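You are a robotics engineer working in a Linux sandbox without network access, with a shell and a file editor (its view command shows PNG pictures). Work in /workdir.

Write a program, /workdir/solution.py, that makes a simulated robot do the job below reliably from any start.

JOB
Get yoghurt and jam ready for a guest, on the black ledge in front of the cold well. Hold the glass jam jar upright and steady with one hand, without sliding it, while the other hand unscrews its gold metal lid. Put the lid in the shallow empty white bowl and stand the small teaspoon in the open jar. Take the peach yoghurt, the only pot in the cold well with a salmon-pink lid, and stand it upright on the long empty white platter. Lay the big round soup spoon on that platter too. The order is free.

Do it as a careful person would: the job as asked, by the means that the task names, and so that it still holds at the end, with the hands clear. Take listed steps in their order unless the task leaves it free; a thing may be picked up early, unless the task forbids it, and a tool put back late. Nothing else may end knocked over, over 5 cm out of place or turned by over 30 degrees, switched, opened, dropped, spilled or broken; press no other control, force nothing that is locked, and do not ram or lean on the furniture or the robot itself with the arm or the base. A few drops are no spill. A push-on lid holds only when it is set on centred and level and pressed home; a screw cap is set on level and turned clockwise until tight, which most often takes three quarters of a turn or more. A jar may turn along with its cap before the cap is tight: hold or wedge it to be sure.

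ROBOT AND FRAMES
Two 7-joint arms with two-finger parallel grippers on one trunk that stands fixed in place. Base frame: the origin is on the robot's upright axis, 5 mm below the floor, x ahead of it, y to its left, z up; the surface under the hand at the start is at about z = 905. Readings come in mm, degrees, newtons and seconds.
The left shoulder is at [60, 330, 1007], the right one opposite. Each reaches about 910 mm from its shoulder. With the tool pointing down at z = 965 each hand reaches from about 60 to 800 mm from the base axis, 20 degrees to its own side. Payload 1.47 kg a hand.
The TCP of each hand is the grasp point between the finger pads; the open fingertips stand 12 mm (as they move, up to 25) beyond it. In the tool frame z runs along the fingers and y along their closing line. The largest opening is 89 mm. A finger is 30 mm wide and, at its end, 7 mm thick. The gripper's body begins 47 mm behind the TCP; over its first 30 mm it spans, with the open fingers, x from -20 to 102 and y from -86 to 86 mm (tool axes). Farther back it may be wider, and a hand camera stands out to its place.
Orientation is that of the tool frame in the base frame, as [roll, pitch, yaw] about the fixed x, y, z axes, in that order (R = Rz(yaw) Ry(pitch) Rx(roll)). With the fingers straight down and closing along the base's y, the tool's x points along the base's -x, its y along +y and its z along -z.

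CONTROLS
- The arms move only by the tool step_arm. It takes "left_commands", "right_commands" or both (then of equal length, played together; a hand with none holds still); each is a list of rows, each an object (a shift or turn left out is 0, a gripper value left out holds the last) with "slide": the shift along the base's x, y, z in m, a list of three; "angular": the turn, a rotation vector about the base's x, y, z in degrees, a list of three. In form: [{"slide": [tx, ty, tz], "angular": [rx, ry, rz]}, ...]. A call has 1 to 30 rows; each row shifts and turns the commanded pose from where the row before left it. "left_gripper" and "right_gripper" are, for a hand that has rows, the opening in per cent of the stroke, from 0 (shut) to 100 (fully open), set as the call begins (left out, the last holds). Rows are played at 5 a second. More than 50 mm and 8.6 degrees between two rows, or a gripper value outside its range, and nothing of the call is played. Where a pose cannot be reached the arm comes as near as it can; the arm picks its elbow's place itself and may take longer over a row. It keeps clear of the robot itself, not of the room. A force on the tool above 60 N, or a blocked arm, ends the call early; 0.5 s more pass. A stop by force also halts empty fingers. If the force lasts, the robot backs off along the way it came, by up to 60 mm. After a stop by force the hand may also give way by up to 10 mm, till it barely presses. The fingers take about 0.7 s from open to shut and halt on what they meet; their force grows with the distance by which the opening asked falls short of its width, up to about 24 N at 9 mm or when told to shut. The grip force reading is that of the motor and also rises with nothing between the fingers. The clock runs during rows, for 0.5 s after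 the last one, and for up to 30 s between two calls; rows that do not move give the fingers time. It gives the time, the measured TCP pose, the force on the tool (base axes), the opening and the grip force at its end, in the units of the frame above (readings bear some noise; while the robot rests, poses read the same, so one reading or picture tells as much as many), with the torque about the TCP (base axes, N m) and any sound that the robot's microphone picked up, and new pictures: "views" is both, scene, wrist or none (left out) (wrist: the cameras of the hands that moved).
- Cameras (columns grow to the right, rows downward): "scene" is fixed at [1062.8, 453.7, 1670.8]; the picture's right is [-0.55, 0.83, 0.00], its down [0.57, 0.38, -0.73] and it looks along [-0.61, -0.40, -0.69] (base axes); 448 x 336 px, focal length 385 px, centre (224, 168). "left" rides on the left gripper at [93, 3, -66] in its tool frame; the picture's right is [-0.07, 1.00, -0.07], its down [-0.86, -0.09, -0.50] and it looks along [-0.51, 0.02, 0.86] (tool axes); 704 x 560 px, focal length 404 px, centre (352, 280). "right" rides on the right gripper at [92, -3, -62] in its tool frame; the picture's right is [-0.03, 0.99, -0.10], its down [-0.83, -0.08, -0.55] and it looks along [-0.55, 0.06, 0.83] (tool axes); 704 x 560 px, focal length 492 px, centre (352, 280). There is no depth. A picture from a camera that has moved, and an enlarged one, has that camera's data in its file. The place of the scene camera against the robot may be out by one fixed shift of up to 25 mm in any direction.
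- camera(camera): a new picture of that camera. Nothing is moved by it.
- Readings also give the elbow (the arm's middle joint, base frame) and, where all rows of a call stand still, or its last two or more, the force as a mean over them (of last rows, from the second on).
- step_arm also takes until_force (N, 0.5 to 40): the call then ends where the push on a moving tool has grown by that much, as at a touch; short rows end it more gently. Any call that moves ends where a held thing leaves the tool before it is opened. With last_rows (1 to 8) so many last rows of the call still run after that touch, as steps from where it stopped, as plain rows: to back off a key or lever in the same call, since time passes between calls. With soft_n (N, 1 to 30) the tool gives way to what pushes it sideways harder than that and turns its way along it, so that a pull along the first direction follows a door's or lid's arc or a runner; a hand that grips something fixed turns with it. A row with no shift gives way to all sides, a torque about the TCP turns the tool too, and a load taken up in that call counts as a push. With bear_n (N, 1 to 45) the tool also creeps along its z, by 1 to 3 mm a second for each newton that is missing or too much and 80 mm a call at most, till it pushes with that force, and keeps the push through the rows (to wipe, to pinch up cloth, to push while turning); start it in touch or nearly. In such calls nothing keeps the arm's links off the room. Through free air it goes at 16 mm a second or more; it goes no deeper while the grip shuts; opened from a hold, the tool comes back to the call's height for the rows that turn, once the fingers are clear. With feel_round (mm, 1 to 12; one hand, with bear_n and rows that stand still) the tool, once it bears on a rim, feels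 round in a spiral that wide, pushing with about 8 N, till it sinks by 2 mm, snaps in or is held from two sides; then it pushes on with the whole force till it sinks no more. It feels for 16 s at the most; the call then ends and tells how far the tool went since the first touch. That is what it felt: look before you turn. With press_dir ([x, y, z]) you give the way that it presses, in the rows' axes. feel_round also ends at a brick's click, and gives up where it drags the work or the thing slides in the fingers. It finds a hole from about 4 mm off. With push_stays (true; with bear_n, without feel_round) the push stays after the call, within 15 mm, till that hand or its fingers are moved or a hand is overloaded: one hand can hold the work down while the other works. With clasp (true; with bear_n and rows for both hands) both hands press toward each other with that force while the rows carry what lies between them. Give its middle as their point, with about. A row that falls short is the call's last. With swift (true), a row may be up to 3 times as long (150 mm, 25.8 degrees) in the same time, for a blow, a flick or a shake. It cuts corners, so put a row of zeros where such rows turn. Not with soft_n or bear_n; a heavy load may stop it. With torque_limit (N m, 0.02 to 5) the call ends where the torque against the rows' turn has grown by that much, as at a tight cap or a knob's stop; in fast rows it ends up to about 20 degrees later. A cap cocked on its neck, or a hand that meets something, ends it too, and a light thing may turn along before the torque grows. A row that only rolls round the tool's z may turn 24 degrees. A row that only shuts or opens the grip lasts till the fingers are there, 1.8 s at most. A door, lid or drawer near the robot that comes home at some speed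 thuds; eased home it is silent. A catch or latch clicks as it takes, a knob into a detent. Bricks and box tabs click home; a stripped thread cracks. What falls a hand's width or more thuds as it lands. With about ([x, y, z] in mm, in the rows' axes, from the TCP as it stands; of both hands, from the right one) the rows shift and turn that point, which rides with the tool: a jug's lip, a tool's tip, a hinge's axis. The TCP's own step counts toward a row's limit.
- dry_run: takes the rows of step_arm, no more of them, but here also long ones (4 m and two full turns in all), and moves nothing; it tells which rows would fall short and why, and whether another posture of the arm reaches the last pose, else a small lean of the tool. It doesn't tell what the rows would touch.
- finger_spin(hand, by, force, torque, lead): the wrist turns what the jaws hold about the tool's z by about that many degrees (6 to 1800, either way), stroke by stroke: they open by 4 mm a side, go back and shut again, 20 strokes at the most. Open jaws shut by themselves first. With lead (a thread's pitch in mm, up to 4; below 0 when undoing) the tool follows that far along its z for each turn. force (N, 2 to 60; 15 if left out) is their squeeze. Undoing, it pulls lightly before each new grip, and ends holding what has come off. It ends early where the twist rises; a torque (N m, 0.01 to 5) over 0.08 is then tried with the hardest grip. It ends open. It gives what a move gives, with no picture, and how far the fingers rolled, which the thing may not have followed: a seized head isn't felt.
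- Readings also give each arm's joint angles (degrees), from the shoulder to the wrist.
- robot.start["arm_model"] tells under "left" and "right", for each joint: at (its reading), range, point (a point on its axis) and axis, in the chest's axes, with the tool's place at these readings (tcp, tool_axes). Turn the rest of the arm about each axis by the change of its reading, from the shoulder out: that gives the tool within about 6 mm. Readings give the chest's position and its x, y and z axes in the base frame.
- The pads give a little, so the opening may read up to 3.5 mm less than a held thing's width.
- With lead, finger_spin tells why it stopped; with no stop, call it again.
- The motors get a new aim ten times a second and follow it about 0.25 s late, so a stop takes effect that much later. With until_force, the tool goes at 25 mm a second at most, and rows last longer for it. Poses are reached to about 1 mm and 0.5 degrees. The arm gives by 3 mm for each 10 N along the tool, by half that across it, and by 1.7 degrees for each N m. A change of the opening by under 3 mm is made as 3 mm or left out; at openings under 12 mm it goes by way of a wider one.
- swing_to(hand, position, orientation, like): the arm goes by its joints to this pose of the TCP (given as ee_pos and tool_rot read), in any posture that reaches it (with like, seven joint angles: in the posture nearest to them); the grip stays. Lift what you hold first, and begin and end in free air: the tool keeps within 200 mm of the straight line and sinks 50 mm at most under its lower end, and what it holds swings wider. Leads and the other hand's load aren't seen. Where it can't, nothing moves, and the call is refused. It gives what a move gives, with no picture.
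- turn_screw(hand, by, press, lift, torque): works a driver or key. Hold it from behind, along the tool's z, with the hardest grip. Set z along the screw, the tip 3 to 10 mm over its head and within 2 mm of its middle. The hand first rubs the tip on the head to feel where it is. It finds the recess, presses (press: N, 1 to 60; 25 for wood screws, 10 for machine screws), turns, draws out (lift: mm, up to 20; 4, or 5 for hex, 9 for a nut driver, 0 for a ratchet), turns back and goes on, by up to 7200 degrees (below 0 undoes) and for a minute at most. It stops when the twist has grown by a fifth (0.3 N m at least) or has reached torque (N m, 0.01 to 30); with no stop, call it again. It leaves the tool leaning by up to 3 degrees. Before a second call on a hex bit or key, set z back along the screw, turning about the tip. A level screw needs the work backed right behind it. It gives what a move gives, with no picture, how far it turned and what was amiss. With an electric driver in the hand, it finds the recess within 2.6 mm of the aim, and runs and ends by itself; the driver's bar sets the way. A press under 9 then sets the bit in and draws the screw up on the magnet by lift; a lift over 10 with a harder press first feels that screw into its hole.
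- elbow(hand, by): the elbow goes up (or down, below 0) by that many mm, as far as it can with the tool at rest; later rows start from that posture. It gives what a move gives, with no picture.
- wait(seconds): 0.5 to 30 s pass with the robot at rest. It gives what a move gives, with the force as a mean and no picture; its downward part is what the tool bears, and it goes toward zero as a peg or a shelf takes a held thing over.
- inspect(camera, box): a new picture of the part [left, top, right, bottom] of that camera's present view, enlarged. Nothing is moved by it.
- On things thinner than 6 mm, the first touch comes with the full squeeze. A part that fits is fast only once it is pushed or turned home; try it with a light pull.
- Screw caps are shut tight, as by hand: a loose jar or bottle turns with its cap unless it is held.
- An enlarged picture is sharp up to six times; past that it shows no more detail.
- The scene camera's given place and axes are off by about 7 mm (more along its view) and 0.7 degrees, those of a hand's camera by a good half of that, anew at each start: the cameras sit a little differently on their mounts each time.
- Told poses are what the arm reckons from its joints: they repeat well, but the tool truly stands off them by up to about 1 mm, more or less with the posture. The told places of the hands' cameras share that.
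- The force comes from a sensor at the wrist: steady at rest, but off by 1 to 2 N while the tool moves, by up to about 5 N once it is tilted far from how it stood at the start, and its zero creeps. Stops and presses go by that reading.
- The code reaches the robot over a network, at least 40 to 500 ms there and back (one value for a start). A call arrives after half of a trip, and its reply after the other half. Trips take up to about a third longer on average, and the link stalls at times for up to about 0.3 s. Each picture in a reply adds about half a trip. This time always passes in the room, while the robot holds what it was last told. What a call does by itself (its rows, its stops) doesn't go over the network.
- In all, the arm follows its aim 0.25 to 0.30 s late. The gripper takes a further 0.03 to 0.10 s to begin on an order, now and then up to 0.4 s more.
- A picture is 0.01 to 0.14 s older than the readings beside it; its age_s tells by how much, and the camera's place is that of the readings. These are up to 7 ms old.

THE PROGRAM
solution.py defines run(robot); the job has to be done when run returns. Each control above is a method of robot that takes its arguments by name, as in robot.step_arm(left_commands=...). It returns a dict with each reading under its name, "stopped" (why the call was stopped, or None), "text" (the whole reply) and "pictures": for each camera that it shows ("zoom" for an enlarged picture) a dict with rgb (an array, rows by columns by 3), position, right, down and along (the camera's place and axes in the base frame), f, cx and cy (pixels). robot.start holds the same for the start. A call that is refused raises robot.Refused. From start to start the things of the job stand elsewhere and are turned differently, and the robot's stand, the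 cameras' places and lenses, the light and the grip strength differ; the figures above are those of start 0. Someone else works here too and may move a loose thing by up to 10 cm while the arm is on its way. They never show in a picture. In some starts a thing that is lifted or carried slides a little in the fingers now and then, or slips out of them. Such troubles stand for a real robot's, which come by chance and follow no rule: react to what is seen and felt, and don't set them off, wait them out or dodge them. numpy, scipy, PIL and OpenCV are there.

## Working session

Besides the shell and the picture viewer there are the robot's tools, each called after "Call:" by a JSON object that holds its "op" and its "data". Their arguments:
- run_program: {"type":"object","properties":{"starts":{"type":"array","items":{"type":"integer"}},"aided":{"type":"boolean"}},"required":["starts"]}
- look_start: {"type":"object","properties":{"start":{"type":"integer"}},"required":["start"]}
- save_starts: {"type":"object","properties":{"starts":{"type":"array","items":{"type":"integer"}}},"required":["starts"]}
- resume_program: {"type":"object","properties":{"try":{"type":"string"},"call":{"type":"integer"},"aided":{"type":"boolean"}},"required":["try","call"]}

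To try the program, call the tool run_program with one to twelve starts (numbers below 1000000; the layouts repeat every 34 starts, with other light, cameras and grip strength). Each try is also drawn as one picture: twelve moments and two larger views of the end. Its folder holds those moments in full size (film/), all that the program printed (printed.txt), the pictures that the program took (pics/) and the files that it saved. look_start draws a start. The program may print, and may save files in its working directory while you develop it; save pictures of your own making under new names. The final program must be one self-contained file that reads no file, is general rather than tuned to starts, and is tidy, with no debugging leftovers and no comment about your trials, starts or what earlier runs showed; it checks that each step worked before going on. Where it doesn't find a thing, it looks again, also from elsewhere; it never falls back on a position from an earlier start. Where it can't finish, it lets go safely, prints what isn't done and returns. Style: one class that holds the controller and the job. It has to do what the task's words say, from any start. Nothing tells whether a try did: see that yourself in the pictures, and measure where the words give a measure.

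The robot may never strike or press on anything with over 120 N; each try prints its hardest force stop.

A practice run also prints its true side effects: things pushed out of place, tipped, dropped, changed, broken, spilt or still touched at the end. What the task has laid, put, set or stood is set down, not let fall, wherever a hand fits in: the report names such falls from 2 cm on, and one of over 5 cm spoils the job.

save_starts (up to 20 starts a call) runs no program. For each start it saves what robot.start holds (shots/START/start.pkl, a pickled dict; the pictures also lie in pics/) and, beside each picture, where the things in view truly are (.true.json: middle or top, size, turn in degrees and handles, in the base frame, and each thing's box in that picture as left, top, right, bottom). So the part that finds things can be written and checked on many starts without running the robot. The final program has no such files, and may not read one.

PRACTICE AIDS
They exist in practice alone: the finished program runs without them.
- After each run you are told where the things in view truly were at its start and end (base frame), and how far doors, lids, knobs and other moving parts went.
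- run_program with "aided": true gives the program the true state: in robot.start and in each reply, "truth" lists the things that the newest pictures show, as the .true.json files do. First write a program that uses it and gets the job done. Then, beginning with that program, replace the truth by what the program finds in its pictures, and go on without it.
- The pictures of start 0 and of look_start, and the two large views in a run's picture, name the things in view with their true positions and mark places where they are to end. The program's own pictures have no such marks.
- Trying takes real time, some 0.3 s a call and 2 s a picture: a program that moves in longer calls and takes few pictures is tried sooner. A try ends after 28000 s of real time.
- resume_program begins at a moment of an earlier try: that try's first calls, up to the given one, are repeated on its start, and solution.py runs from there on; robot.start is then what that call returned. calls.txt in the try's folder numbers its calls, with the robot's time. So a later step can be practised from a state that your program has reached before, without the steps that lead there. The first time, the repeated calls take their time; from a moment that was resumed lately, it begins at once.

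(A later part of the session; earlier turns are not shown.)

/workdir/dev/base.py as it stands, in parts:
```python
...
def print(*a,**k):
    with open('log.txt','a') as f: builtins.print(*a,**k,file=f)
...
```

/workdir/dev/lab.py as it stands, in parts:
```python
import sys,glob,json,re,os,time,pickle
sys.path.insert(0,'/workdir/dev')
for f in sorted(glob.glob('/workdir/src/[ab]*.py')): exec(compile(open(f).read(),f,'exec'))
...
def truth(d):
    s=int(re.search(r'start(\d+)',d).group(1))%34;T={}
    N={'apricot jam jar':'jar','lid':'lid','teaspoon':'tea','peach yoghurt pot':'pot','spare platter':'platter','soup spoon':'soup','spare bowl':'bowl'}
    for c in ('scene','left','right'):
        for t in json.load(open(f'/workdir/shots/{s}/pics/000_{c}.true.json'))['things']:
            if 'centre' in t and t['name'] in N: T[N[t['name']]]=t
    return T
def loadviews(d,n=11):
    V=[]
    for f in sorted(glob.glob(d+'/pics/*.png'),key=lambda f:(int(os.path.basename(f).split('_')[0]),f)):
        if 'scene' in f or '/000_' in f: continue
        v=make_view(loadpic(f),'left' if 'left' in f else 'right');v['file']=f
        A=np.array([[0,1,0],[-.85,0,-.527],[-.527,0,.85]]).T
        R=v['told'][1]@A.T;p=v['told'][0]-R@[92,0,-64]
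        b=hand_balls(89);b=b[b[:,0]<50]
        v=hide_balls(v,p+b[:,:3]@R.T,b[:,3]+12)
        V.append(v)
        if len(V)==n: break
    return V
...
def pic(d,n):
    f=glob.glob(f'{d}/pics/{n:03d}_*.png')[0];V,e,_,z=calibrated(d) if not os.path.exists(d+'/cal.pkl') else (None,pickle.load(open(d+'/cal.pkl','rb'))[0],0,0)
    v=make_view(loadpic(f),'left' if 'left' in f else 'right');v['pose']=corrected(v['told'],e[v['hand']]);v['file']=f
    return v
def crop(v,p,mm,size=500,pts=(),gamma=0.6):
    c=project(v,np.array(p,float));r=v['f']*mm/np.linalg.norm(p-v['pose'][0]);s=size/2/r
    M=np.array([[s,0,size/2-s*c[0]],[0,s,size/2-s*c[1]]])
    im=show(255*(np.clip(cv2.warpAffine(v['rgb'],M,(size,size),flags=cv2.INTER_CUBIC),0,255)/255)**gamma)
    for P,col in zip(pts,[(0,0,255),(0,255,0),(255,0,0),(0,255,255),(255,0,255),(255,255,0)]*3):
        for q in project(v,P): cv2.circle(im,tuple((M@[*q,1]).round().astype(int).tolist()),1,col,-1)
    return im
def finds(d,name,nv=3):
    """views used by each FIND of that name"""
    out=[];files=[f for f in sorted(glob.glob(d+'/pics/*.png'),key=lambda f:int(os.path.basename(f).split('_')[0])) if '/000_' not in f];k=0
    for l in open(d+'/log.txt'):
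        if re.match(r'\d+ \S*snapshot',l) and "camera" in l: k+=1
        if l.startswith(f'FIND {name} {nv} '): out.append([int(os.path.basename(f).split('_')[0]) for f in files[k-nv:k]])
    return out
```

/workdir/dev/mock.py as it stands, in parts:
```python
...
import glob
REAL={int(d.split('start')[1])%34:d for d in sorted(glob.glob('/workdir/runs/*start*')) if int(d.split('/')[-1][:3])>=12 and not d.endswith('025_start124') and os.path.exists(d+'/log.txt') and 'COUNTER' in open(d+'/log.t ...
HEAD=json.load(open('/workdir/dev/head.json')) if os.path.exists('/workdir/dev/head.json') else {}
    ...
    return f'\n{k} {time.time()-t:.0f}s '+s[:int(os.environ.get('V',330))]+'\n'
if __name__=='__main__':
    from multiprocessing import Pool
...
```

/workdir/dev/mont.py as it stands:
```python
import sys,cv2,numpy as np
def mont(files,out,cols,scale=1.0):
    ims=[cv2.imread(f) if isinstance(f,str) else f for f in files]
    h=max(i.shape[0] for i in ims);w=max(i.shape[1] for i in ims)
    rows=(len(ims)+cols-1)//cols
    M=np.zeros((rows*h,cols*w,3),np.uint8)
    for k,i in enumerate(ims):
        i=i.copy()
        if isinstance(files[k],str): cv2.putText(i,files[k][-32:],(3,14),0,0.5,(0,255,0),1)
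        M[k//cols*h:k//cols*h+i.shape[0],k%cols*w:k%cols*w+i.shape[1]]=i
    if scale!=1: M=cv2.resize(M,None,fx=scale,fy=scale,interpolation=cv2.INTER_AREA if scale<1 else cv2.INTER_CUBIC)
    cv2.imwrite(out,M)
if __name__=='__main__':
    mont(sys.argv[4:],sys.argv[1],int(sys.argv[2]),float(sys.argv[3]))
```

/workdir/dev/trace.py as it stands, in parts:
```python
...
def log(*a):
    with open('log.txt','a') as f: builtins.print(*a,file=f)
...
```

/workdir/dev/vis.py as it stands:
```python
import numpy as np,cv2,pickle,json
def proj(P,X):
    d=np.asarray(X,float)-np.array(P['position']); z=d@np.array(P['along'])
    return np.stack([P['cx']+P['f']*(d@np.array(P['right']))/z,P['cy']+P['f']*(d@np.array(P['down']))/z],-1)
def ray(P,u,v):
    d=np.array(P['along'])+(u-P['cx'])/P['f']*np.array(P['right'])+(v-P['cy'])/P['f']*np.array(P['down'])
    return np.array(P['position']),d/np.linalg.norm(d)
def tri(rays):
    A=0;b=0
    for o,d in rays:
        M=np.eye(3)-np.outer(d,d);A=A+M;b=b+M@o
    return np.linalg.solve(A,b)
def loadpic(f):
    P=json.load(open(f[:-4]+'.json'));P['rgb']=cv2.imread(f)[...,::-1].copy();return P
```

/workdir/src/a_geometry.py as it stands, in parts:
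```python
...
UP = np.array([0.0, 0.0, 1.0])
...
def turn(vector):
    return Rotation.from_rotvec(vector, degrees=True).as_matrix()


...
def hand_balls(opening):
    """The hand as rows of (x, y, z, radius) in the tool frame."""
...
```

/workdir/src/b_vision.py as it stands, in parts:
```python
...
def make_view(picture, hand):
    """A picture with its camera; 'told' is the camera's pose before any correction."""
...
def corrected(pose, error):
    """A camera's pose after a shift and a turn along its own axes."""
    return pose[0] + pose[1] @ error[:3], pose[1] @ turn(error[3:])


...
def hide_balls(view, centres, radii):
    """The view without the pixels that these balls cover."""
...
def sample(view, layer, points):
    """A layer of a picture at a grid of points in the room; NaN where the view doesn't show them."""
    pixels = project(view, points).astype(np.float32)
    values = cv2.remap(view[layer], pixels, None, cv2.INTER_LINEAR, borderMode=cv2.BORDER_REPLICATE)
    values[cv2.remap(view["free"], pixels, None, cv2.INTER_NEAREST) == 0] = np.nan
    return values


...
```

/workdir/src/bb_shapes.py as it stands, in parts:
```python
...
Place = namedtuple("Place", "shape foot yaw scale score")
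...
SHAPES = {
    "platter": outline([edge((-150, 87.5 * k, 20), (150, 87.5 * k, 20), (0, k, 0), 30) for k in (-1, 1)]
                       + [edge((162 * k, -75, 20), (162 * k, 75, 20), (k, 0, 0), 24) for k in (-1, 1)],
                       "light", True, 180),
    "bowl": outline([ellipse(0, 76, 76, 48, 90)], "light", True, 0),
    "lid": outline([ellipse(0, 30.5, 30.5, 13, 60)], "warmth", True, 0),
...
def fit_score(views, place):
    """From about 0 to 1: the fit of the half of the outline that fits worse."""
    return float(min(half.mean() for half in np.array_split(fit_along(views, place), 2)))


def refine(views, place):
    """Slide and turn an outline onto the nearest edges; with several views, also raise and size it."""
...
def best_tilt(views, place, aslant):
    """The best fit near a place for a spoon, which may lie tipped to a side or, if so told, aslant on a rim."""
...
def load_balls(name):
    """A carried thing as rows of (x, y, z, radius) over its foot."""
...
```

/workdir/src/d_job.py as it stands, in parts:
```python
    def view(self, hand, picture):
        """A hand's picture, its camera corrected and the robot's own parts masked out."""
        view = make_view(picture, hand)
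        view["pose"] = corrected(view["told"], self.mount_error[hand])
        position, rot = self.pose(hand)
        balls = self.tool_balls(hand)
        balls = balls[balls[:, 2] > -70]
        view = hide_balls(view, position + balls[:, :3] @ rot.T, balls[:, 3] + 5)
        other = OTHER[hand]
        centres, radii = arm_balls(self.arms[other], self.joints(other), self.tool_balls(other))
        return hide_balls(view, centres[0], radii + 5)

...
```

View /tmp/m.png

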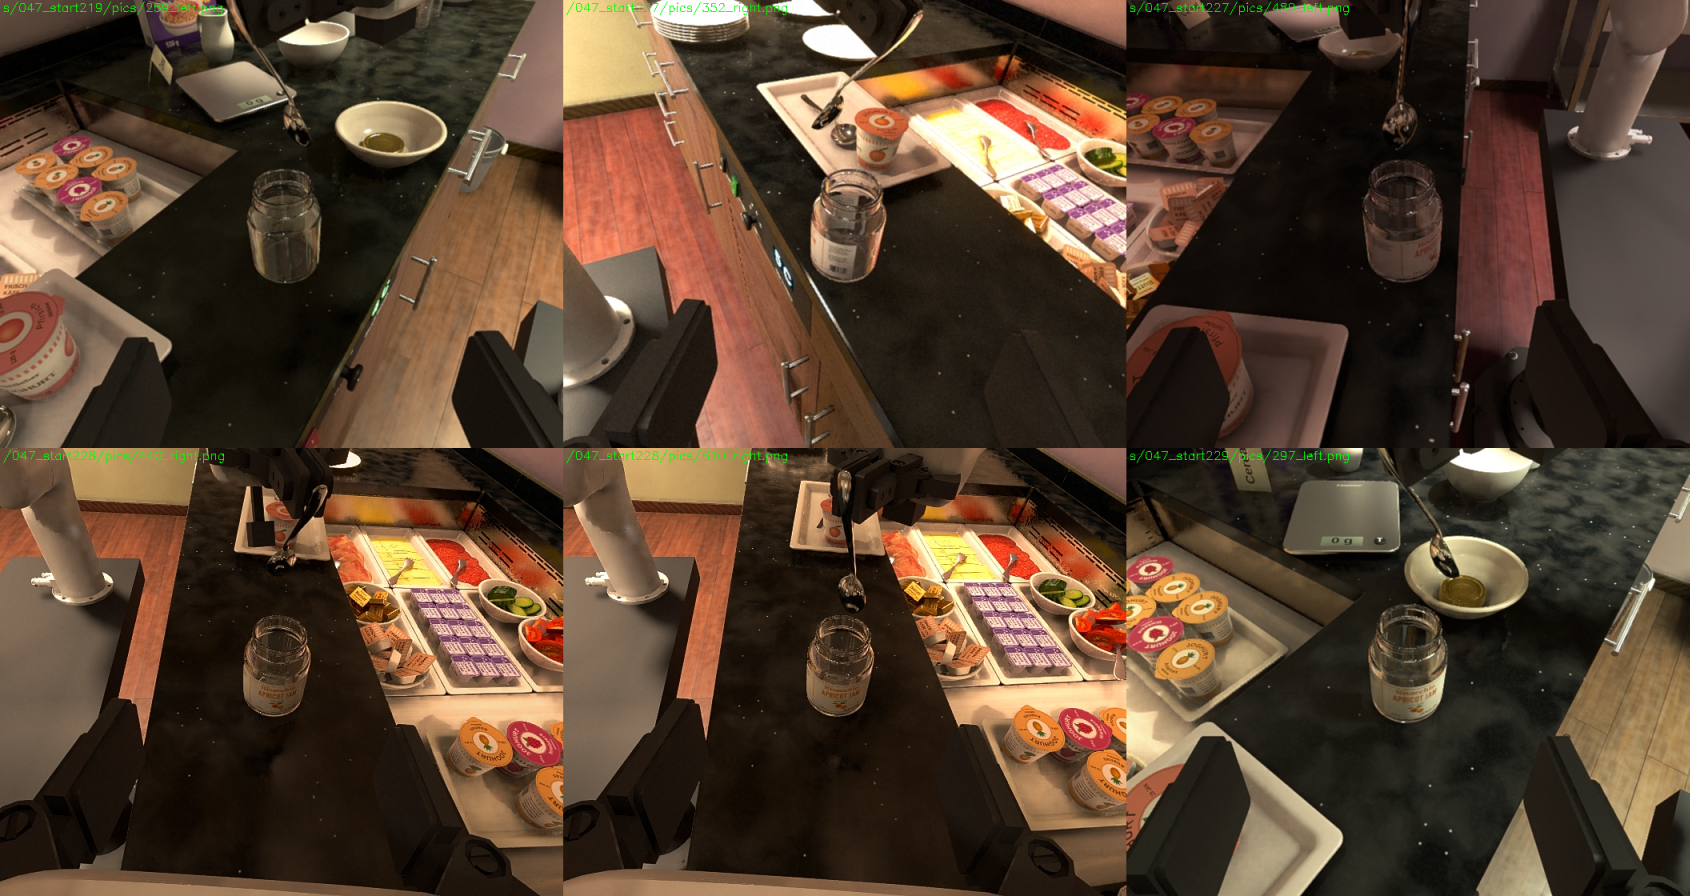

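```bash
cd /workdir && cat > dev/pivdata.py <<'E'
import sys; sys.path.insert(0,'/workdir/dev')
from lab import *
from scipy.spatial.transform import Rotation as Ro
def cases(d):
    files=[f for f in sorted(glob.glob(d+'/pics/*.png'),key=lambda f:int(os.path.basename(f).split('_')[0])) if '/000_' not in f];k=0;out=[]
    prev='';true=None;pose=None;tea=False
    for l in open(d+'/log.txt'):
        if 'TRUE tea' in l: true=l.strip()
        if l.startswith('CARRY'): tea='teaspoon' in l
        if re.match(r'\d+ deliver/carry/move',l) and tea: pose=l;prev='carry'
        if re.match(r'\d+ \S*snapshot',l) and 'camera' in l:
            k+=1
            if ('dip/snapshot' in l or 'set_down/snapshot' in l) and prev=='carry' and true and k<=len(files):
                g=re.findall(r'\[([-\d., ]+)\]',pose);p=np.array(eval(g[0]));R=Ro.from_euler('xyz',eval(g[1]),degrees=True).as_matrix()
                m=re.match(r'TRUE tea (\[.*?\]) (\S+) (\S+)',true)
                out.append(dict(d=d,before=files[k-2],after=files[k-1],p=p,R=R,mid=np.array(eval(m[1]),float),yaw=float(m[2]),tilt=float(m[3])))
            prev=''
    return out
if __name__=='__main__':
    C=[]
    for d in sorted(glob.glob('/workdir/runs/*')):
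        if not os.path.exists(d+'/log.txt') or not os.path.exists(d+'/pics'): continue
        for c in cases(d):
            a,b=(json.load(open(c[k][:-4]+'.json')) for k in('before','after'))
            va,vb=(loadpic(c[k]) for k in('before','after'))
            if np.linalg.norm(np.subtract(va['position'],vb['position']))<1 and c['tilt']>40: C.append(c);print(d,c['after'][-14:],c['tilt'],(c['R'].T@(c['mid']-c['p'])).round())
    pickle.dump(C,open('/tmp/piv.pkl','wb'));print(len(C))
E
python3 dev/pivdata.py | tail -50
```

```text
/workdir/runs/023_start103 s/210_left.png 80.0 [-48.  -0.  17.]
/workdir/runs/023_start104 s/210_left.png 80.0 [-47.   1.  19.]
/workdir/runs/023_start105 /251_right.png 80.0 [-46.   1.  18.]
/workdir/runs/023_start106 s/246_left.png 80.0 [-46.  -1.  18.]
/workdir/runs/023_start107 s/209_left.png 80.0 [-45.   0.  18.]
/workdir/runs/023_start108 s/262_left.png 80.0 [-48.   1.  10.]
/workdir/runs/023_start109 /270_right.png 80.0 [-46.  -0.  18.]
/workdir/runs/023_start110 s/357_left.png 80.0 [-45.   1.  18.]
/workdir/runs/023_start111 s/291_left.png 78.0 [-46.   0.  17.]
/workdir/runs/023_start112 s/264_left.png 80.0 [-45.  -0.  18.]
/workdir/runs/023_start113 s/205_left.png 80.0 [-46.   1.  18.]
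/workdir/runs/025_start114 s/284_left.png 109.0 [43.  1. 18.]
/workdir/runs/025_start115 s/217_left.png 78.0 [-44.   1.  17.]
/workdir/runs/025_start116 s/303_left.png 82.0 [-46.   1.  17.]
/workdir/runs/025_start117 s/214_left.png 80.0 [-46.   0.  18.]
/workdir/runs/025_start118 s/322_left.png 80.0 [-47.   0.   9.]
/workdir/runs/025_start119 s/210_left.png 80.0 [-46.  -0.  19.]
/workdir/runs/025_start121 s/213_left.png 80.0 [-47.  -0.  17.]
/workdir/runs/025_start122 /215_right.png 80.0 [-44.  -1.  18.]
/workdir/runs/025_start123 s/238_left.png 80.0 [-45.   0.  18.]
/workdir/runs/025_start124 s/240_left.png 80.0 [-46.   1.  16.]
/workdir/runs/030_start125 /272_right.png 77.0 [-50.  -1.   9.]
/workdir/runs/030_start126 s/214_left.png 77.0 [-46.   0.  11.]
/workdir/runs/030_start127 s/218_left.png 77.0 [-51.   1.  11.]
/workdir/runs/030_start128 s/209_left.png 77.0 [-48.   1.  11.]
/workdir/runs/030_start129 /285_right.png 77.0 [49.  0. 11.]
/workdir/runs/030_start130 s/232_left.png 81.0 [-47.  -1.  15.]
/workdir/runs/030_start131 s/406_left.png 97.0 [-50.   1.   8.]
/workdir/runs/030_start132 s/212_left.png 77.0 [-51.   0.  11.]
/workdir/runs/030_start133 s/233_left.png 79.0 [-49.   0.  12.]
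/workdir/runs/030_start134 s/239_left.png 77.0 [-51.   1.  11.]
/workdir/runs/030_start135 /363_right.png 95.0 [-49.  -1.   9.]
/workdir/runs/030_start144 s/216_left.png 77.0 [-48.  -0.  10.]
/workdir/runs/032_start174 s/257_left.png 80.0 [-45.  -0.  14.]
/workdir/runs/040_start108 s/260_left.png 77.0 [-50.  -0.  -1.]
/workdir/runs/040_start118 s/271_left.png 77.0 [-50.   0.  10.]
/workdir/runs/040_start121 s/252_left.png 77.0 [-49.  -1.  10.]
/workdir/runs/040_start125 /316_right.png 77.0 [-50.  -0.  10.]
/workdir/runs/040_start126 s/258_left.png 77.0 [-59.   1.   9.]
/workdir/runs/040_start174 s/431_left.png 77.0 [-49.   0.  11.]
/workdir/runs/042_start181 s/334_left.png 77.0 [-51.   2.  10.]
/workdir/runs/042_start184 s/351_left.png 82.0 [-47.  -1.  16.]
/workdir/runs/042_start186 s/327_left.png 79.0 [-48.   0.  12.]
/workdir/runs/042_start188 s/265_left.png 77.0 [-50.  -0.  11.]
/workdir/runs/047_start227 /352_right.png 57.0 [-50.  -0.  10.]
/workdir/runs/047_start227 s/480_left.png 77.0 [-50.   1.  11.]
/workdir/runs/047_start228 /440_right.png 57.0 [46.  2.  0.]
/workdir/runs/047_start228 /610_right.png 77.0 [-50.   0.  10.]
/workdir/runs/047_start229 s/297_left.png 63.0 [-48.  -0.  10.]
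84
```

```bash
cd /workdir && cat > dev/piv1.py <<'E'
import sys; sys.path.insert(0,'/workdir/dev')
from lab import *
C=pickle.load(open('/tmp/piv.pkl','rb'))
def mount(d,hand):
    for l in open(d+'/log.txt'):
        if l.startswith('CAL'): break
    s=l+''.join(open(d+'/log.txt').read().split(l)[1][:300])
    g=re.findall(r'array\(\[(.*?)\]',s,re.S)
    return np.array(eval('['+g[0 if hand=='left' else 1]+']'))
def load(c):
    h='left' if 'left' in c['after'] else 'right';V=[]
    for k in('before','after'):
        v=make_view(loadpic(c[k]),h)
        try: v['pose']=corrected(v['told'],mount(c['d'],h))
        except Exception as e: pass
        V.append(v)
    b=hand_balls(9);V[1]=hide_balls(V[1],c['p']+b[:,:3]@c['R'].T,b[:,3]+5)
    axes=turn(c['yaw']*UP)@turn([0,c['tilt'],0]);foot=c['mid']-7*axes[:,2]
    balls=load_balls('teaspoon');cen=(foot+balls[:,:3]@axes.T-c['p'])@c['R']
    return V,cen,balls[:,3]
def scores(V,cen,rad,c,angles):
    before,view=V
    change=np.clip(cv2.GaussianBlur(np.abs(view['light']-before['light']),(0,0),1.0)/0.25,0,1)
    out=[];piv=np.array([0,0,18.])
    for a in angles:
        centres=c['p']+(piv+(cen-piv)@turn([0,a,0]).T)@c['R'].T
        inner,outer=(hide_balls(view,centres,rad+more)['free']<view['free'] for more in(-1,6))
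        out.append(change[inner].mean()-change[outer&~inner].mean() if inner.sum()>50 else 0)
    return np.array(out),change
if __name__=='__main__':
    A=np.arange(-50,51,2);ims=[]
    for c in C:
        if c['tilt']>90: continue
        V,cen,rad=load(c);s,ch=scores(V,cen,rad,c,A);k=s.argmax()
        print(c['d'][-12:],A[k],round(s[k],2),'at0',round(s[25],2),'other',round(s[abs(A-A[k])>10].max(),2))
        v=dict(V[1],rgb=np.dstack([ch*255]*3)*(0.5+0.5*V[1]['free'][...,None]))
        im=crop(v,c['p']-70*UP,90,240,[c['p']+cen@c['R'].T],1);cv2.putText(im,f"{c['d'][-12:]} {A[k]}",(2,12),0,0.4,(0,255,0));ims.append(im)
    ims=ims[-42:];cv2.imwrite('/tmp/m.png',np.vstack([np.hstack(ims[i:i+7]) for i in range(0,42,7)]))
E
python3 dev/piv1.py | paste - - 
```

```text
s/009_start0 -2 0.43 at0 0.39 other 0.03	/009_start11 -4 0.34 at0 0.29 other 0.06
s/012_start4 -46 0.54 at0 0.49 other 0.5	s/012_start5 -2 0.35 at0 0.34 other 0.06
s/012_start6 -4 0.41 at0 0.33 other 0.07	s/012_start7 -8 0.45 at0 0.44 other 0.39
s/012_start7 -2 0.16 at0 0.12 other 0.05	s/012_start8 -2 0.3 at0 0.23 other 0.02
s/015_start4 -8 0.44 at0 0.34 other 0.3	s/015_start7 -2 0.4 at0 0.38 other 0.34
s/015_start8 -2 0.36 at0 0.29 other 0.03	/016_start12 -4 0.46 at0 0.42 other 0.08
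/016_start21 -4 0.4 at0 0.34 other 0.05	/016_start33 -12 0.46 at0 0.41 other 0.41
/017_start10 -50 0.13 at0 0.13 other 0.13	/017_start13 -2 0.35 at0 0.32 other 0.19
/017_start14 -2 0.48 at0 0.43 other 0.13	/017_start15 -2 0.21 at0 0.17 other 0.07
/017_start16 -4 0.43 at0 0.34 other 0.13	/017_start18 -50 0.29 at0 0.07 other 0.1
/017_start19 -44 0.08 at0 0.07 other 0.08	/017_start20 0 0.51 at0 0.51 other 0.01
/017_start21 -4 0.43 at0 0.34 other 0.04	/017_start22 -2 0.28 at0 0.2 other 0.01
s/017_start9 -4 0.39 at0 0.35 other 0.18	/018_start15 -2 0.37 at0 0.28 other 0.15
/018_start25 0 0.24 at0 0.24 other 0.12	/018_start26 -2 0.27 at0 0.27 other 0.14
/018_start28 -2 0.35 at0 0.3 other 0.16	/018_start30 -2 0.46 at0 0.42 other 0.13
/018_start31 -2 0.24 at0 0.2 other 0.15	/018_start32 -10 0.35 at0 0.3 other 0.27
023_start102 -2 0.36 at0 0.34 other 0.03	023_start103 -4 0.2 at0 0.18 other 0.19
023_start104 -2 0.26 at0 0.25 other 0.1	023_start105 -2 0.26 at0 0.23 other 0.06
023_start106 -2 0.27 at0 0.26 other 0.14	023_start107 -2 0.38 at0 0.34 other 0.06
023_start108 -10 0.31 at0 0.02 other 0.07	023_start109 -46 0.61 at0 0.45 other 0.49
023_start110 -2 0.35 at0 0.32 other 0.06	023_start111 -2 0.42 at0 0.36 other 0.04
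023_start112 -2 0.38 at0 0.34 other 0.2	023_start113 0 0.48 at0 0.48 other 0.03
025_start115 -2 0.36 at0 0.3 other 0.16	025_start116 -4 0.36 at0 0.28 other 0.3
025_start117 -2 0.27 at0 0.18 other 0.06	025_start118 -2 0.43 at0 0.4 other 0.35
025_start119 -2 0.35 at0 0.28 other 0.03	025_start121 -2 0.39 at0 0.38 other 0.13
025_start122 -2 0.44 at0 0.4 other 0.01	025_start123 -2 0.35 at0 0.33 other 0.01
025_start124 -2 0.55 at0 0.47 other 0.04	030_start125 4 0.06 at0 0.05 other 0.04
030_start126 0 0.47 at0 0.47 other 0.45	030_start127 0 0.44 at0 0.44 other 0.09
030_start128 -2 0.4 at0 0.37 other 0.02	030_start129 50 0.52 at0 0.28 other 0.31
030_start130 0 0.45 at0 0.45 other 0.11	030_start132 -2 0.46 at0 0.38 other 0.01
030_start133 0 0.25 at0 0.25 other 0.11	030_start134 -2 0.27 at0 0.26 other 0.05
030_start144 -2 0.37 at0 0.35 other 0.05	032_start174 -4 0.33 at0 0.24 other 0.08
040_start108 -4 0.35 at0 0.17 other 0.1	040_start118 -2 0.35 at0 0.33 other 0.02
040_start121 -2 0.31 at0 0.27 other 0.08	040_start125 -2 0.27 at0 0.26 other 0.2
040_start126 -4 0.49 at0 0.48 other 0.31	040_start174 -8 0.46 at0 0.44 other 0.41
042_start181 -2 0.42 at0 0.39 other 0.14	042_start184 -12 0.37 at0 0.35 other 0.35
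042_start186 -2 0.45 at0 0.35 other 0.02	042_start188 -2 0.35 at0 0.35 other 0.23
047_start227 0 0.24 at0 0.24 other 0.02	047_start227 6 0.2 at0 0.18 other 0.19
047_start228 0 0.39 at0 0.39 other 0.08	047_start228 -4 0.24 at0 0.16 other 0.05
047_start229 -4 0.35 at0 0.2 other 0.14	
```

View /tmp/m.png

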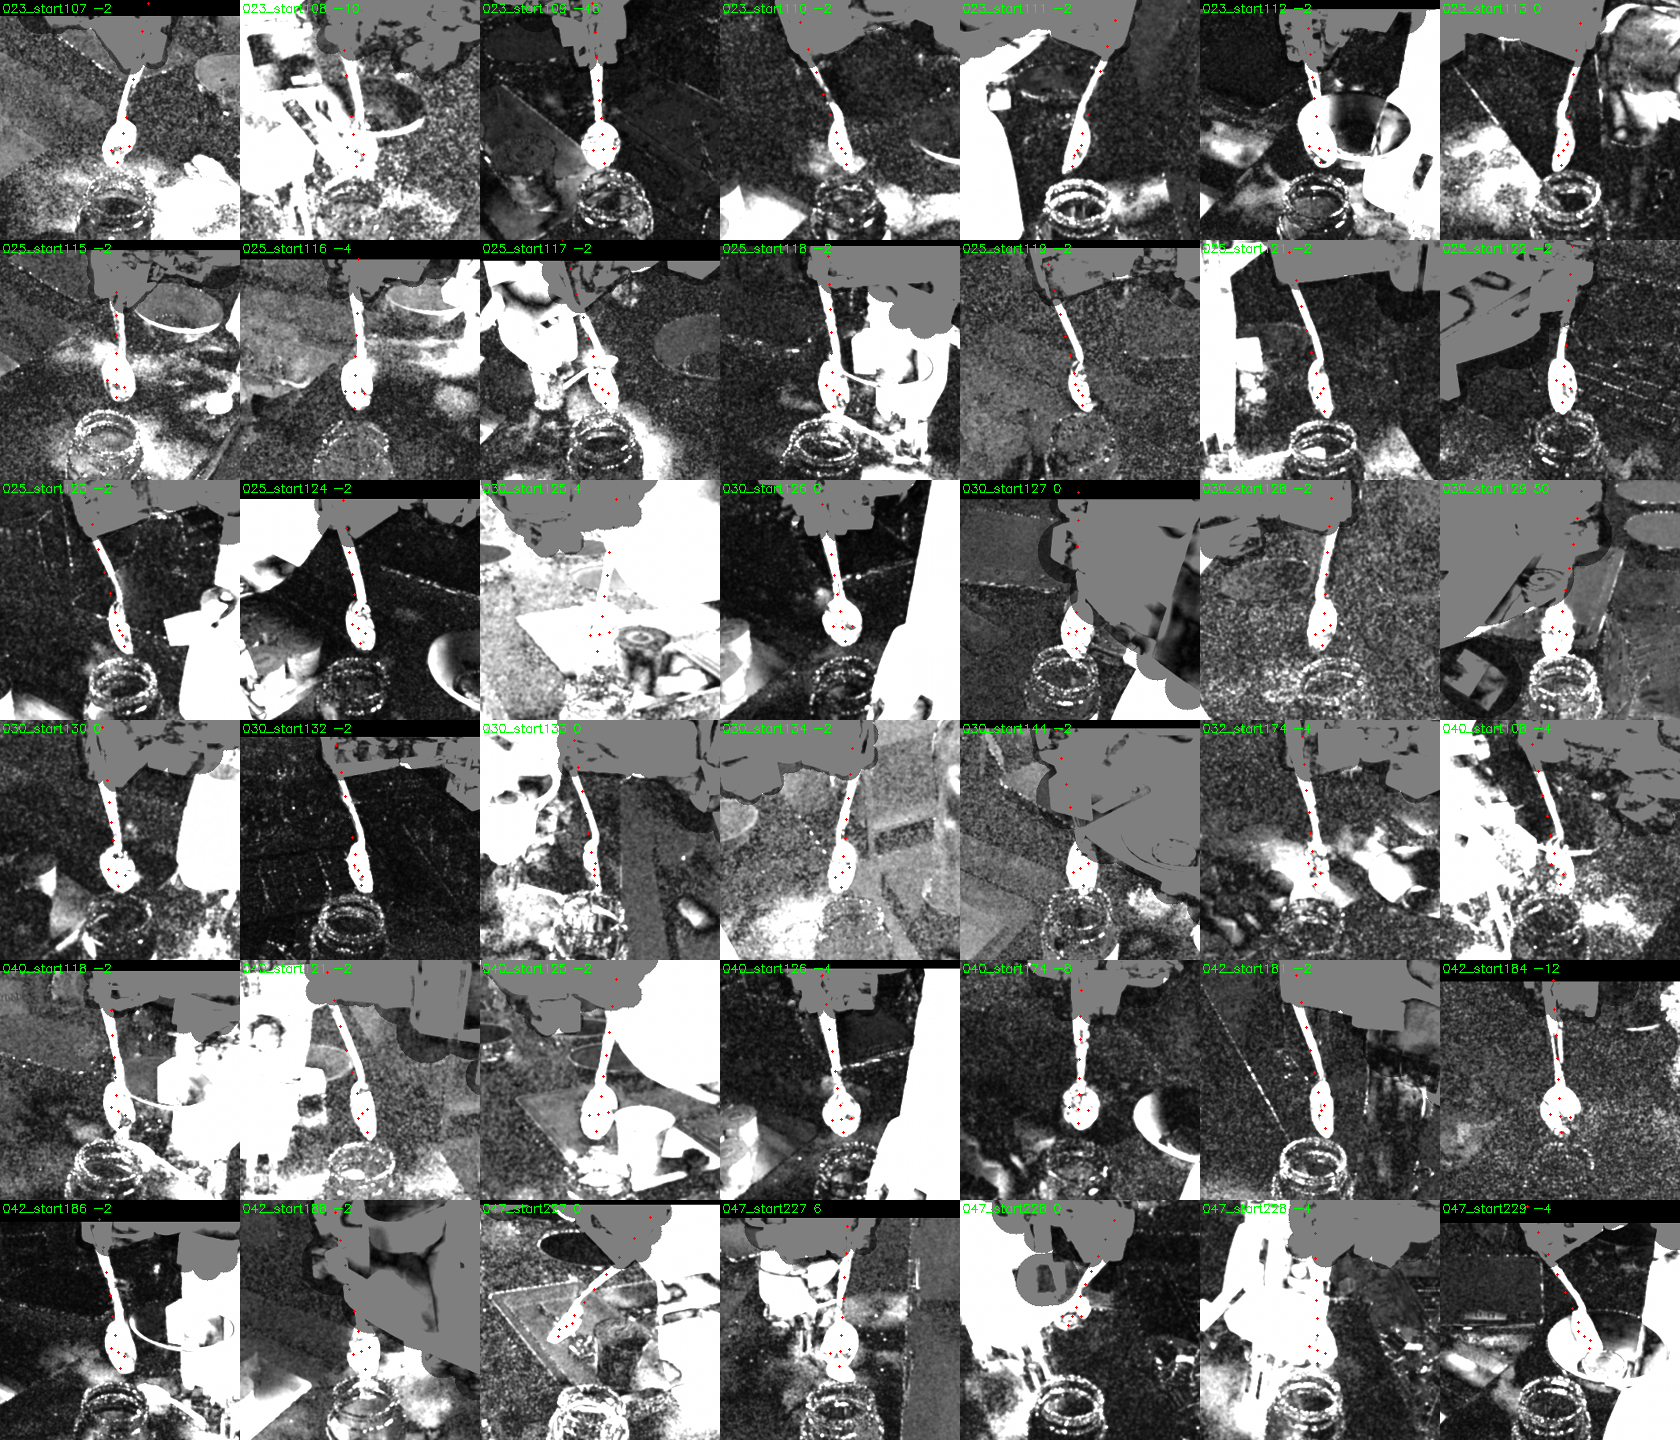

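```bash
cd /workdir && cat > dev/piv2.py <<'E'
from piv1 import *
def sc(c,A,shrink=0.3,off=10,sat=0.3):
    V,_,_=load(c);before,view=V
    view['change']=np.minimum(cv2.GaussianBlur(np.abs(view['light']-before['light']),(0,0),1.5)/sat,1)
    axes=turn(c['yaw']*UP)@turn([0,c['tilt'],0]);foot=c['mid']-7*axes[:,2]
    local=SHAPES['teaspoon'].points*[1,shrink,1]+np.multiply.outer([0,-off,off],UP)[:,None]
    tool=(foot+local@axes.T-c['p'])@c['R'];piv=np.array([0,0,18.]);out=[]
    for a in A:
        on,*beside=sample(view,'change',c['p']+(piv+(tool-piv)@turn([0,a,0]).T)@c['R'].T)
        out.append(np.nan_to_num(on-np.max(beside,0)).mean())
    side=abs(c['R'][:,1]@view['pose'][1][:,2])/np.linalg.norm(view['pose'][1][:2,2])
    return np.array(out),side
A=np.arange(-50,51,1);R=[]
for c in C:
    if c['tilt']>90: continue
    s,side=sc(c,A);k=s.argmax()
    R.append((round(side,2),c['d'][-12:],A[k],round(s[k],2),'near0',round(s[46:55].max(),2),'oth',round(s[abs(A-A[k])>8].max(),2)))
for r in sorted(R): print(*r)
E
cd dev; python3 piv2.py | paste - - 
```

```text
0.03 s/012_start4 -50 0.0 near0 -0.01 oth -0.0	0.04 /017_start19 18 0.02 near0 0.01 oth 0.01
0.06 /017_start10 1 0.02 near0 0.02 oth 0.01	0.09 023_start109 -50 0.0 near0 -0.0 oth 0.0
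0.1 /016_start33 -50 0.0 near0 -0.0 oth -0.0	0.1 040_start174 -50 0.0 near0 -0.0 oth 0.0
0.1 s/015_start7 -39 0.0 near0 0.0 oth 0.0	0.13 /018_start32 1 0.01 near0 0.01 oth 0.0
0.16 042_start184 -46 0.01 near0 0.0 oth 0.0	0.17 s/012_start7 -40 0.01 near0 0.0 oth 0.0
0.2 030_start126 -2 0.02 near0 0.02 oth 0.0	0.22 040_start126 -44 0.0 near0 -0.0 oth -0.0
0.26 s/015_start4 2 0.0 near0 0.0 oth 0.0	0.27 023_start106 -43 0.02 near0 -0.01 oth -0.01
0.3 025_start116 -50 0.03 near0 0.0 oth 0.0	0.32 s/017_start9 -3 0.12 near0 0.12 oth 0.02
0.33 047_start227 -41 0.09 near0 0.05 oth 0.05	0.35 /018_start26 -1 0.08 near0 0.08 oth 0.01
0.39 /017_start14 -2 0.09 near0 0.09 oth 0.01	0.4 047_start228 -1 0.01 near0 0.01 oth 0.0
0.4 047_start228 13 0.01 near0 -0.0 oth 0.0	0.41 030_start125 2 0.02 near0 0.02 oth 0.01
0.42 023_start112 -3 0.01 near0 0.01 oth 0.01	0.42 040_start125 1 0.08 near0 0.08 oth 0.0
0.43 /018_start30 -1 0.12 near0 0.12 oth 0.01	0.43 025_start115 -36 0.11 near0 0.04 oth 0.04
0.44 030_start130 1 0.12 near0 0.12 oth 0.02	0.45 /017_start13 -1 0.1 near0 0.1 oth 0.04
0.45 /017_start16 -2 0.15 near0 0.15 oth -0.0	0.46 023_start103 -24 0.02 near0 0.01 oth 0.02
0.47 /017_start18 -47 0.01 near0 -0.01 oth -0.0	0.49 023_start107 -3 0.08 near0 0.08 oth 0.02
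0.5 /016_start12 1 0.11 near0 0.11 oth 0.0	0.51 s/012_start5 1 0.09 near0 0.09 oth 0.02
0.55 023_start108 -5 0.11 near0 0.1 oth 0.01	0.57 023_start102 0 0.09 near0 0.09 oth 0.01
0.6 042_start188 -33 0.0 near0 0.0 oth 0.0	0.61 s/012_start6 1 0.03 near0 0.03 oth 0.01
0.62 023_start105 -43 0.02 near0 0.01 oth 0.01	0.62 030_start129 -34 0.03 near0 0.0 oth 0.0
0.62 040_start118 1 0.17 near0 0.17 oth 0.02	0.64 030_start128 -1 0.16 near0 0.16 oth 0.0
0.65 /009_start11 1 0.02 near0 0.02 oth 0.01	0.66 030_start134 -1 0.17 near0 0.17 oth 0.0
0.66 030_start144 -24 0.01 near0 0.01 oth 0.01	0.68 /016_start21 2 0.15 near0 0.15 oth 0.01
0.68 /017_start21 1 0.19 near0 0.19 oth 0.01	0.68 /018_start28 3 0.03 near0 0.03 oth 0.0
0.68 025_start118 3 0.2 near0 0.2 oth 0.0	0.68 025_start124 -2 0.25 near0 0.25 oth 0.01
0.68 030_start127 47 0.0 near0 0.0 oth 0.0	0.68 042_start186 -1 0.22 near0 0.22 oth 0.03
0.69 s/009_start0 -2 0.18 near0 0.18 oth 0.01	0.7 023_start104 3 0.04 near0 0.04 oth 0.02
0.71 /017_start15 0 0.14 near0 0.14 oth 0.0	0.71 032_start174 -2 0.17 near0 0.17 oth 0.05
0.72 /018_start15 -1 0.24 near0 0.24 oth 0.0	0.74 025_start122 0 0.1 near0 0.1 oth 0.01
0.76 /017_start22 -2 0.17 near0 0.17 oth 0.0	0.77 /018_start31 -1 0.17 near0 0.17 oth 0.0
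0.77 025_start117 0 0.11 near0 0.11 oth 0.0	0.78 047_start227 2 0.26 near0 0.26 oth 0.06
0.8 040_start108 0 0.2 near0 0.2 oth 0.03	0.8 047_start229 0 0.17 near0 0.17 oth 0.02
0.82 /017_start20 1 0.35 near0 0.35 oth 0.01	0.85 030_start132 1 0.46 near0 0.46 oth 0.01
0.87 023_start113 2 0.5 near0 0.5 oth 0.02	0.89 s/015_start8 0 0.27 near0 0.27 oth 0.01
0.91 040_start121 1 0.28 near0 0.28 oth 0.02	0.91 s/012_start7 0 0.09 near0 0.09 oth 0.0
0.91 s/012_start8 1 0.2 near0 0.2 oth -0.0	0.92 023_start111 1 0.47 near0 0.47 oth 0.08
0.92 042_start181 2 0.44 near0 0.44 oth 0.03	0.93 025_start119 1 0.42 near0 0.42 oth -0.0
0.94 023_start110 2 0.33 near0 0.33 oth 0.04	0.97 025_start121 2 0.46 near0 0.46 oth 0.02
0.97 025_start123 2 0.44 near0 0.44 oth 0.03	0.98 /018_start25 1 0.32 near0 0.32 oth -0.01
1.0 030_start133 2 0.48 near0 0.48 oth 0.03	
```

```bash
cd /workdir && cat > dev/piv2.py <<'E'
from piv1 import *
def sc(c,A,shrink=0.3,off=17,sat=0.5):
    V,_,_=load(c);before,view=V
    view['change']=np.minimum(cv2.GaussianBlur(np.abs(view['light']-before['light']),(0,0),1.5)/sat,1)
    axes=turn(c['yaw']*UP)@turn([0,c['tilt'],0]);foot=c['mid']-7*axes[:,2]
    local=SHAPES['teaspoon'].points*[1,shrink,1]
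    tool=(foot+local@axes.T-c['p'])@c['R'];piv=np.array([0,0,18.]);out=[]
    beside=np.multiply.outer([0,-off,off],view['pose'][1][:,0])[:,None]
    for a in A:
        on,*o=sample(view,'change',beside+c['p']+(piv+(tool-piv)@turn([0,a,0]).T)@c['R'].T)
        out.append(np.nan_to_num(on-np.mean(o,0)).mean())
    side=abs(c['R'][:,1]@view['pose'][1][:,2])/np.linalg.norm(view['pose'][1][:2,2])
    return np.array(out),side
A=np.arange(-50,51,1);R=[]
for c in C:
    if c['tilt']>90: continue
    s,side=sc(c,A);k=s.argmax()
    R.append((round(side,2),c['d'][-7:],A[k],round(s[k],2),'fa',round(s[k]-s[46:55].max(),2),'det',round(s[k]-s[abs(A)>9].max(),2)))
for r in sorted(R): print(*r)
E
cd dev; python3 piv2.py | paste - - - 
```

```text
0.03 _start4 1 0.53 fa 0.0 det 0.09	0.04 start19 5 0.16 fa 0.01 det 0.03	0.06 start10 0 0.37 fa 0.0 det 0.04
0.09 tart109 -1 0.6 fa 0.0 det 0.11	0.1 _start7 -2 0.55 fa 0.0 det 0.08	0.1 start33 -3 0.56 fa 0.0 det 0.08
0.1 tart174 1 0.55 fa 0.0 det 0.16	0.13 start32 1 0.43 fa 0.0 det 0.04	0.16 tart184 -3 0.42 fa 0.0 det 0.07
0.17 _start7 -1 0.59 fa 0.0 det 0.13	0.2 tart126 -2 0.57 fa 0.0 det 0.16	0.22 tart126 0 0.6 fa 0.0 det 0.13
0.26 _start4 -3 0.39 fa 0.0 det 0.14	0.27 tart106 1 0.41 fa 0.0 det 0.14	0.3 tart116 -3 0.56 fa 0.0 det 0.12
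0.32 _start9 0 0.51 fa 0.0 det 0.23	0.33 tart227 3 0.45 fa 0.0 det 0.19	0.35 start26 0 0.38 fa 0.0 det 0.16
0.39 start14 -1 0.56 fa 0.0 det 0.36	0.4 tart228 -3 0.35 fa 0.0 det 0.13	0.4 tart228 -2 0.08 fa 0.0 det 0.06
0.41 tart125 1 0.26 fa 0.0 det 0.09	0.42 tart112 1 0.52 fa 0.0 det 0.26	0.42 tart125 1 0.44 fa 0.0 det 0.32
0.43 start30 0 0.61 fa 0.0 det 0.42	0.43 tart115 -2 0.41 fa 0.0 det 0.24	0.44 tart130 1 0.57 fa 0.0 det 0.32
0.45 start13 -3 0.45 fa 0.0 det 0.23	0.45 start16 -1 0.52 fa 0.0 det 0.27	0.46 tart103 -1 0.34 fa 0.0 det 0.1
0.47 start18 6 0.28 fa 0.02 det 0.06	0.49 tart107 -2 0.5 fa 0.0 det 0.36	0.5 start12 1 0.59 fa 0.0 det 0.43
0.51 _start5 0 0.53 fa 0.0 det 0.37	0.55 tart108 -7 0.28 fa 0.02 det 0.11	0.57 tart102 1 0.57 fa 0.0 det 0.42
0.6 tart188 1 0.24 fa 0.0 det 0.19	0.61 _start6 2 0.45 fa 0.0 det 0.34	0.62 tart105 2 0.39 fa 0.0 det 0.35
0.62 tart118 1 0.56 fa 0.0 det 0.41	0.62 tart129 -3 0.37 fa 0.0 det 0.25	0.64 tart128 0 0.54 fa 0.0 det 0.47
0.65 start11 1 0.45 fa 0.0 det 0.32	0.66 tart134 0 0.49 fa 0.0 det 0.42	0.66 tart144 2 0.24 fa 0.0 det 0.23
0.68 start21 1 0.49 fa 0.0 det 0.42	0.68 start21 1 0.54 fa 0.0 det 0.52	0.68 start28 2 0.35 fa 0.0 det 0.29
0.68 tart118 3 0.53 fa 0.0 det 0.39	0.68 tart124 -1 0.59 fa 0.0 det 0.5	0.68 tart127 3 0.26 fa 0.0 det 0.17
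0.68 tart186 -1 0.6 fa 0.0 det 0.52	0.69 _start0 0 0.63 fa 0.0 det 0.56	0.7 tart104 1 0.41 fa 0.0 det 0.35
0.71 start15 0 0.43 fa 0.0 det 0.2	0.71 tart174 -1 0.33 fa 0.0 det 0.14	0.72 start15 0 0.5 fa 0.0 det 0.25
0.74 tart122 3 0.42 fa 0.0 det 0.41	0.76 start22 0 0.51 fa 0.0 det 0.45	0.77 start31 -1 0.41 fa 0.0 det 0.12
0.77 tart117 -1 0.44 fa 0.0 det 0.29	0.78 tart227 1 0.5 fa 0.0 det 0.46	0.8 tart108 -3 0.49 fa 0.0 det 0.39
0.8 tart229 -2 0.51 fa 0.0 det 0.26	0.82 start20 1 0.66 fa 0.0 det 0.63	0.85 tart132 -1 0.7 fa 0.0 det 0.69
0.87 tart113 1 0.59 fa 0.0 det 0.56	0.89 _start8 0 0.57 fa 0.0 det 0.55	0.91 _start7 1 0.45 fa 0.0 det 0.31
0.91 _start8 1 0.47 fa 0.0 det 0.46	0.91 tart121 1 0.51 fa 0.0 det 0.35	0.92 tart111 -1 0.64 fa 0.0 det 0.47
0.92 tart181 1 0.63 fa 0.0 det 0.59	0.93 tart119 0 0.49 fa 0.0 det 0.48	0.94 tart110 1 0.52 fa 0.0 det 0.48
0.97 tart121 1 0.58 fa 0.0 det 0.47	0.97 tart123 1 0.49 fa 0.0 det 0.46	0.98 start25 1 0.54 fa 0.0 det 0.47
1.0 tart133 2 0.54 fa 0.0 det 0.34		
```

```bash
cd /workdir && cat > /tmp/l.py <<'E'
import sys; sys.path.insert(0,'/workdir/dev')
from lab import *
d='/workdir/runs/047_start229'
n=finds(d,'teaspoon')[1];print(n)
V=[pic(d,k) for k in n]
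P=Place(SHAPES['teaspoon'],np.array([449,-234,900.]),-58,1,0)
print(fit_score(V,P),refine(V,P)[1:],best_tilt(V,P,False)[1:])
cv2.imwrite('/tmp/m.png',np.hstack([crop(v,P.foot,110,480) for v in V]))
E
python3 /tmp/l.py
```

```text
[382, 387, 393]
0.7731369625280456 (array([ 448.5, -233.3,  898.8]), np.float64(-59.57607505494803), np.float64(0.9944002122755006), 0.8466064839394774) (array([ 448.5, -233.5,  900. ]), np.float64(-58.54737194107135), np.float64(0.9956663210358234), 0.8736054918435667)
```

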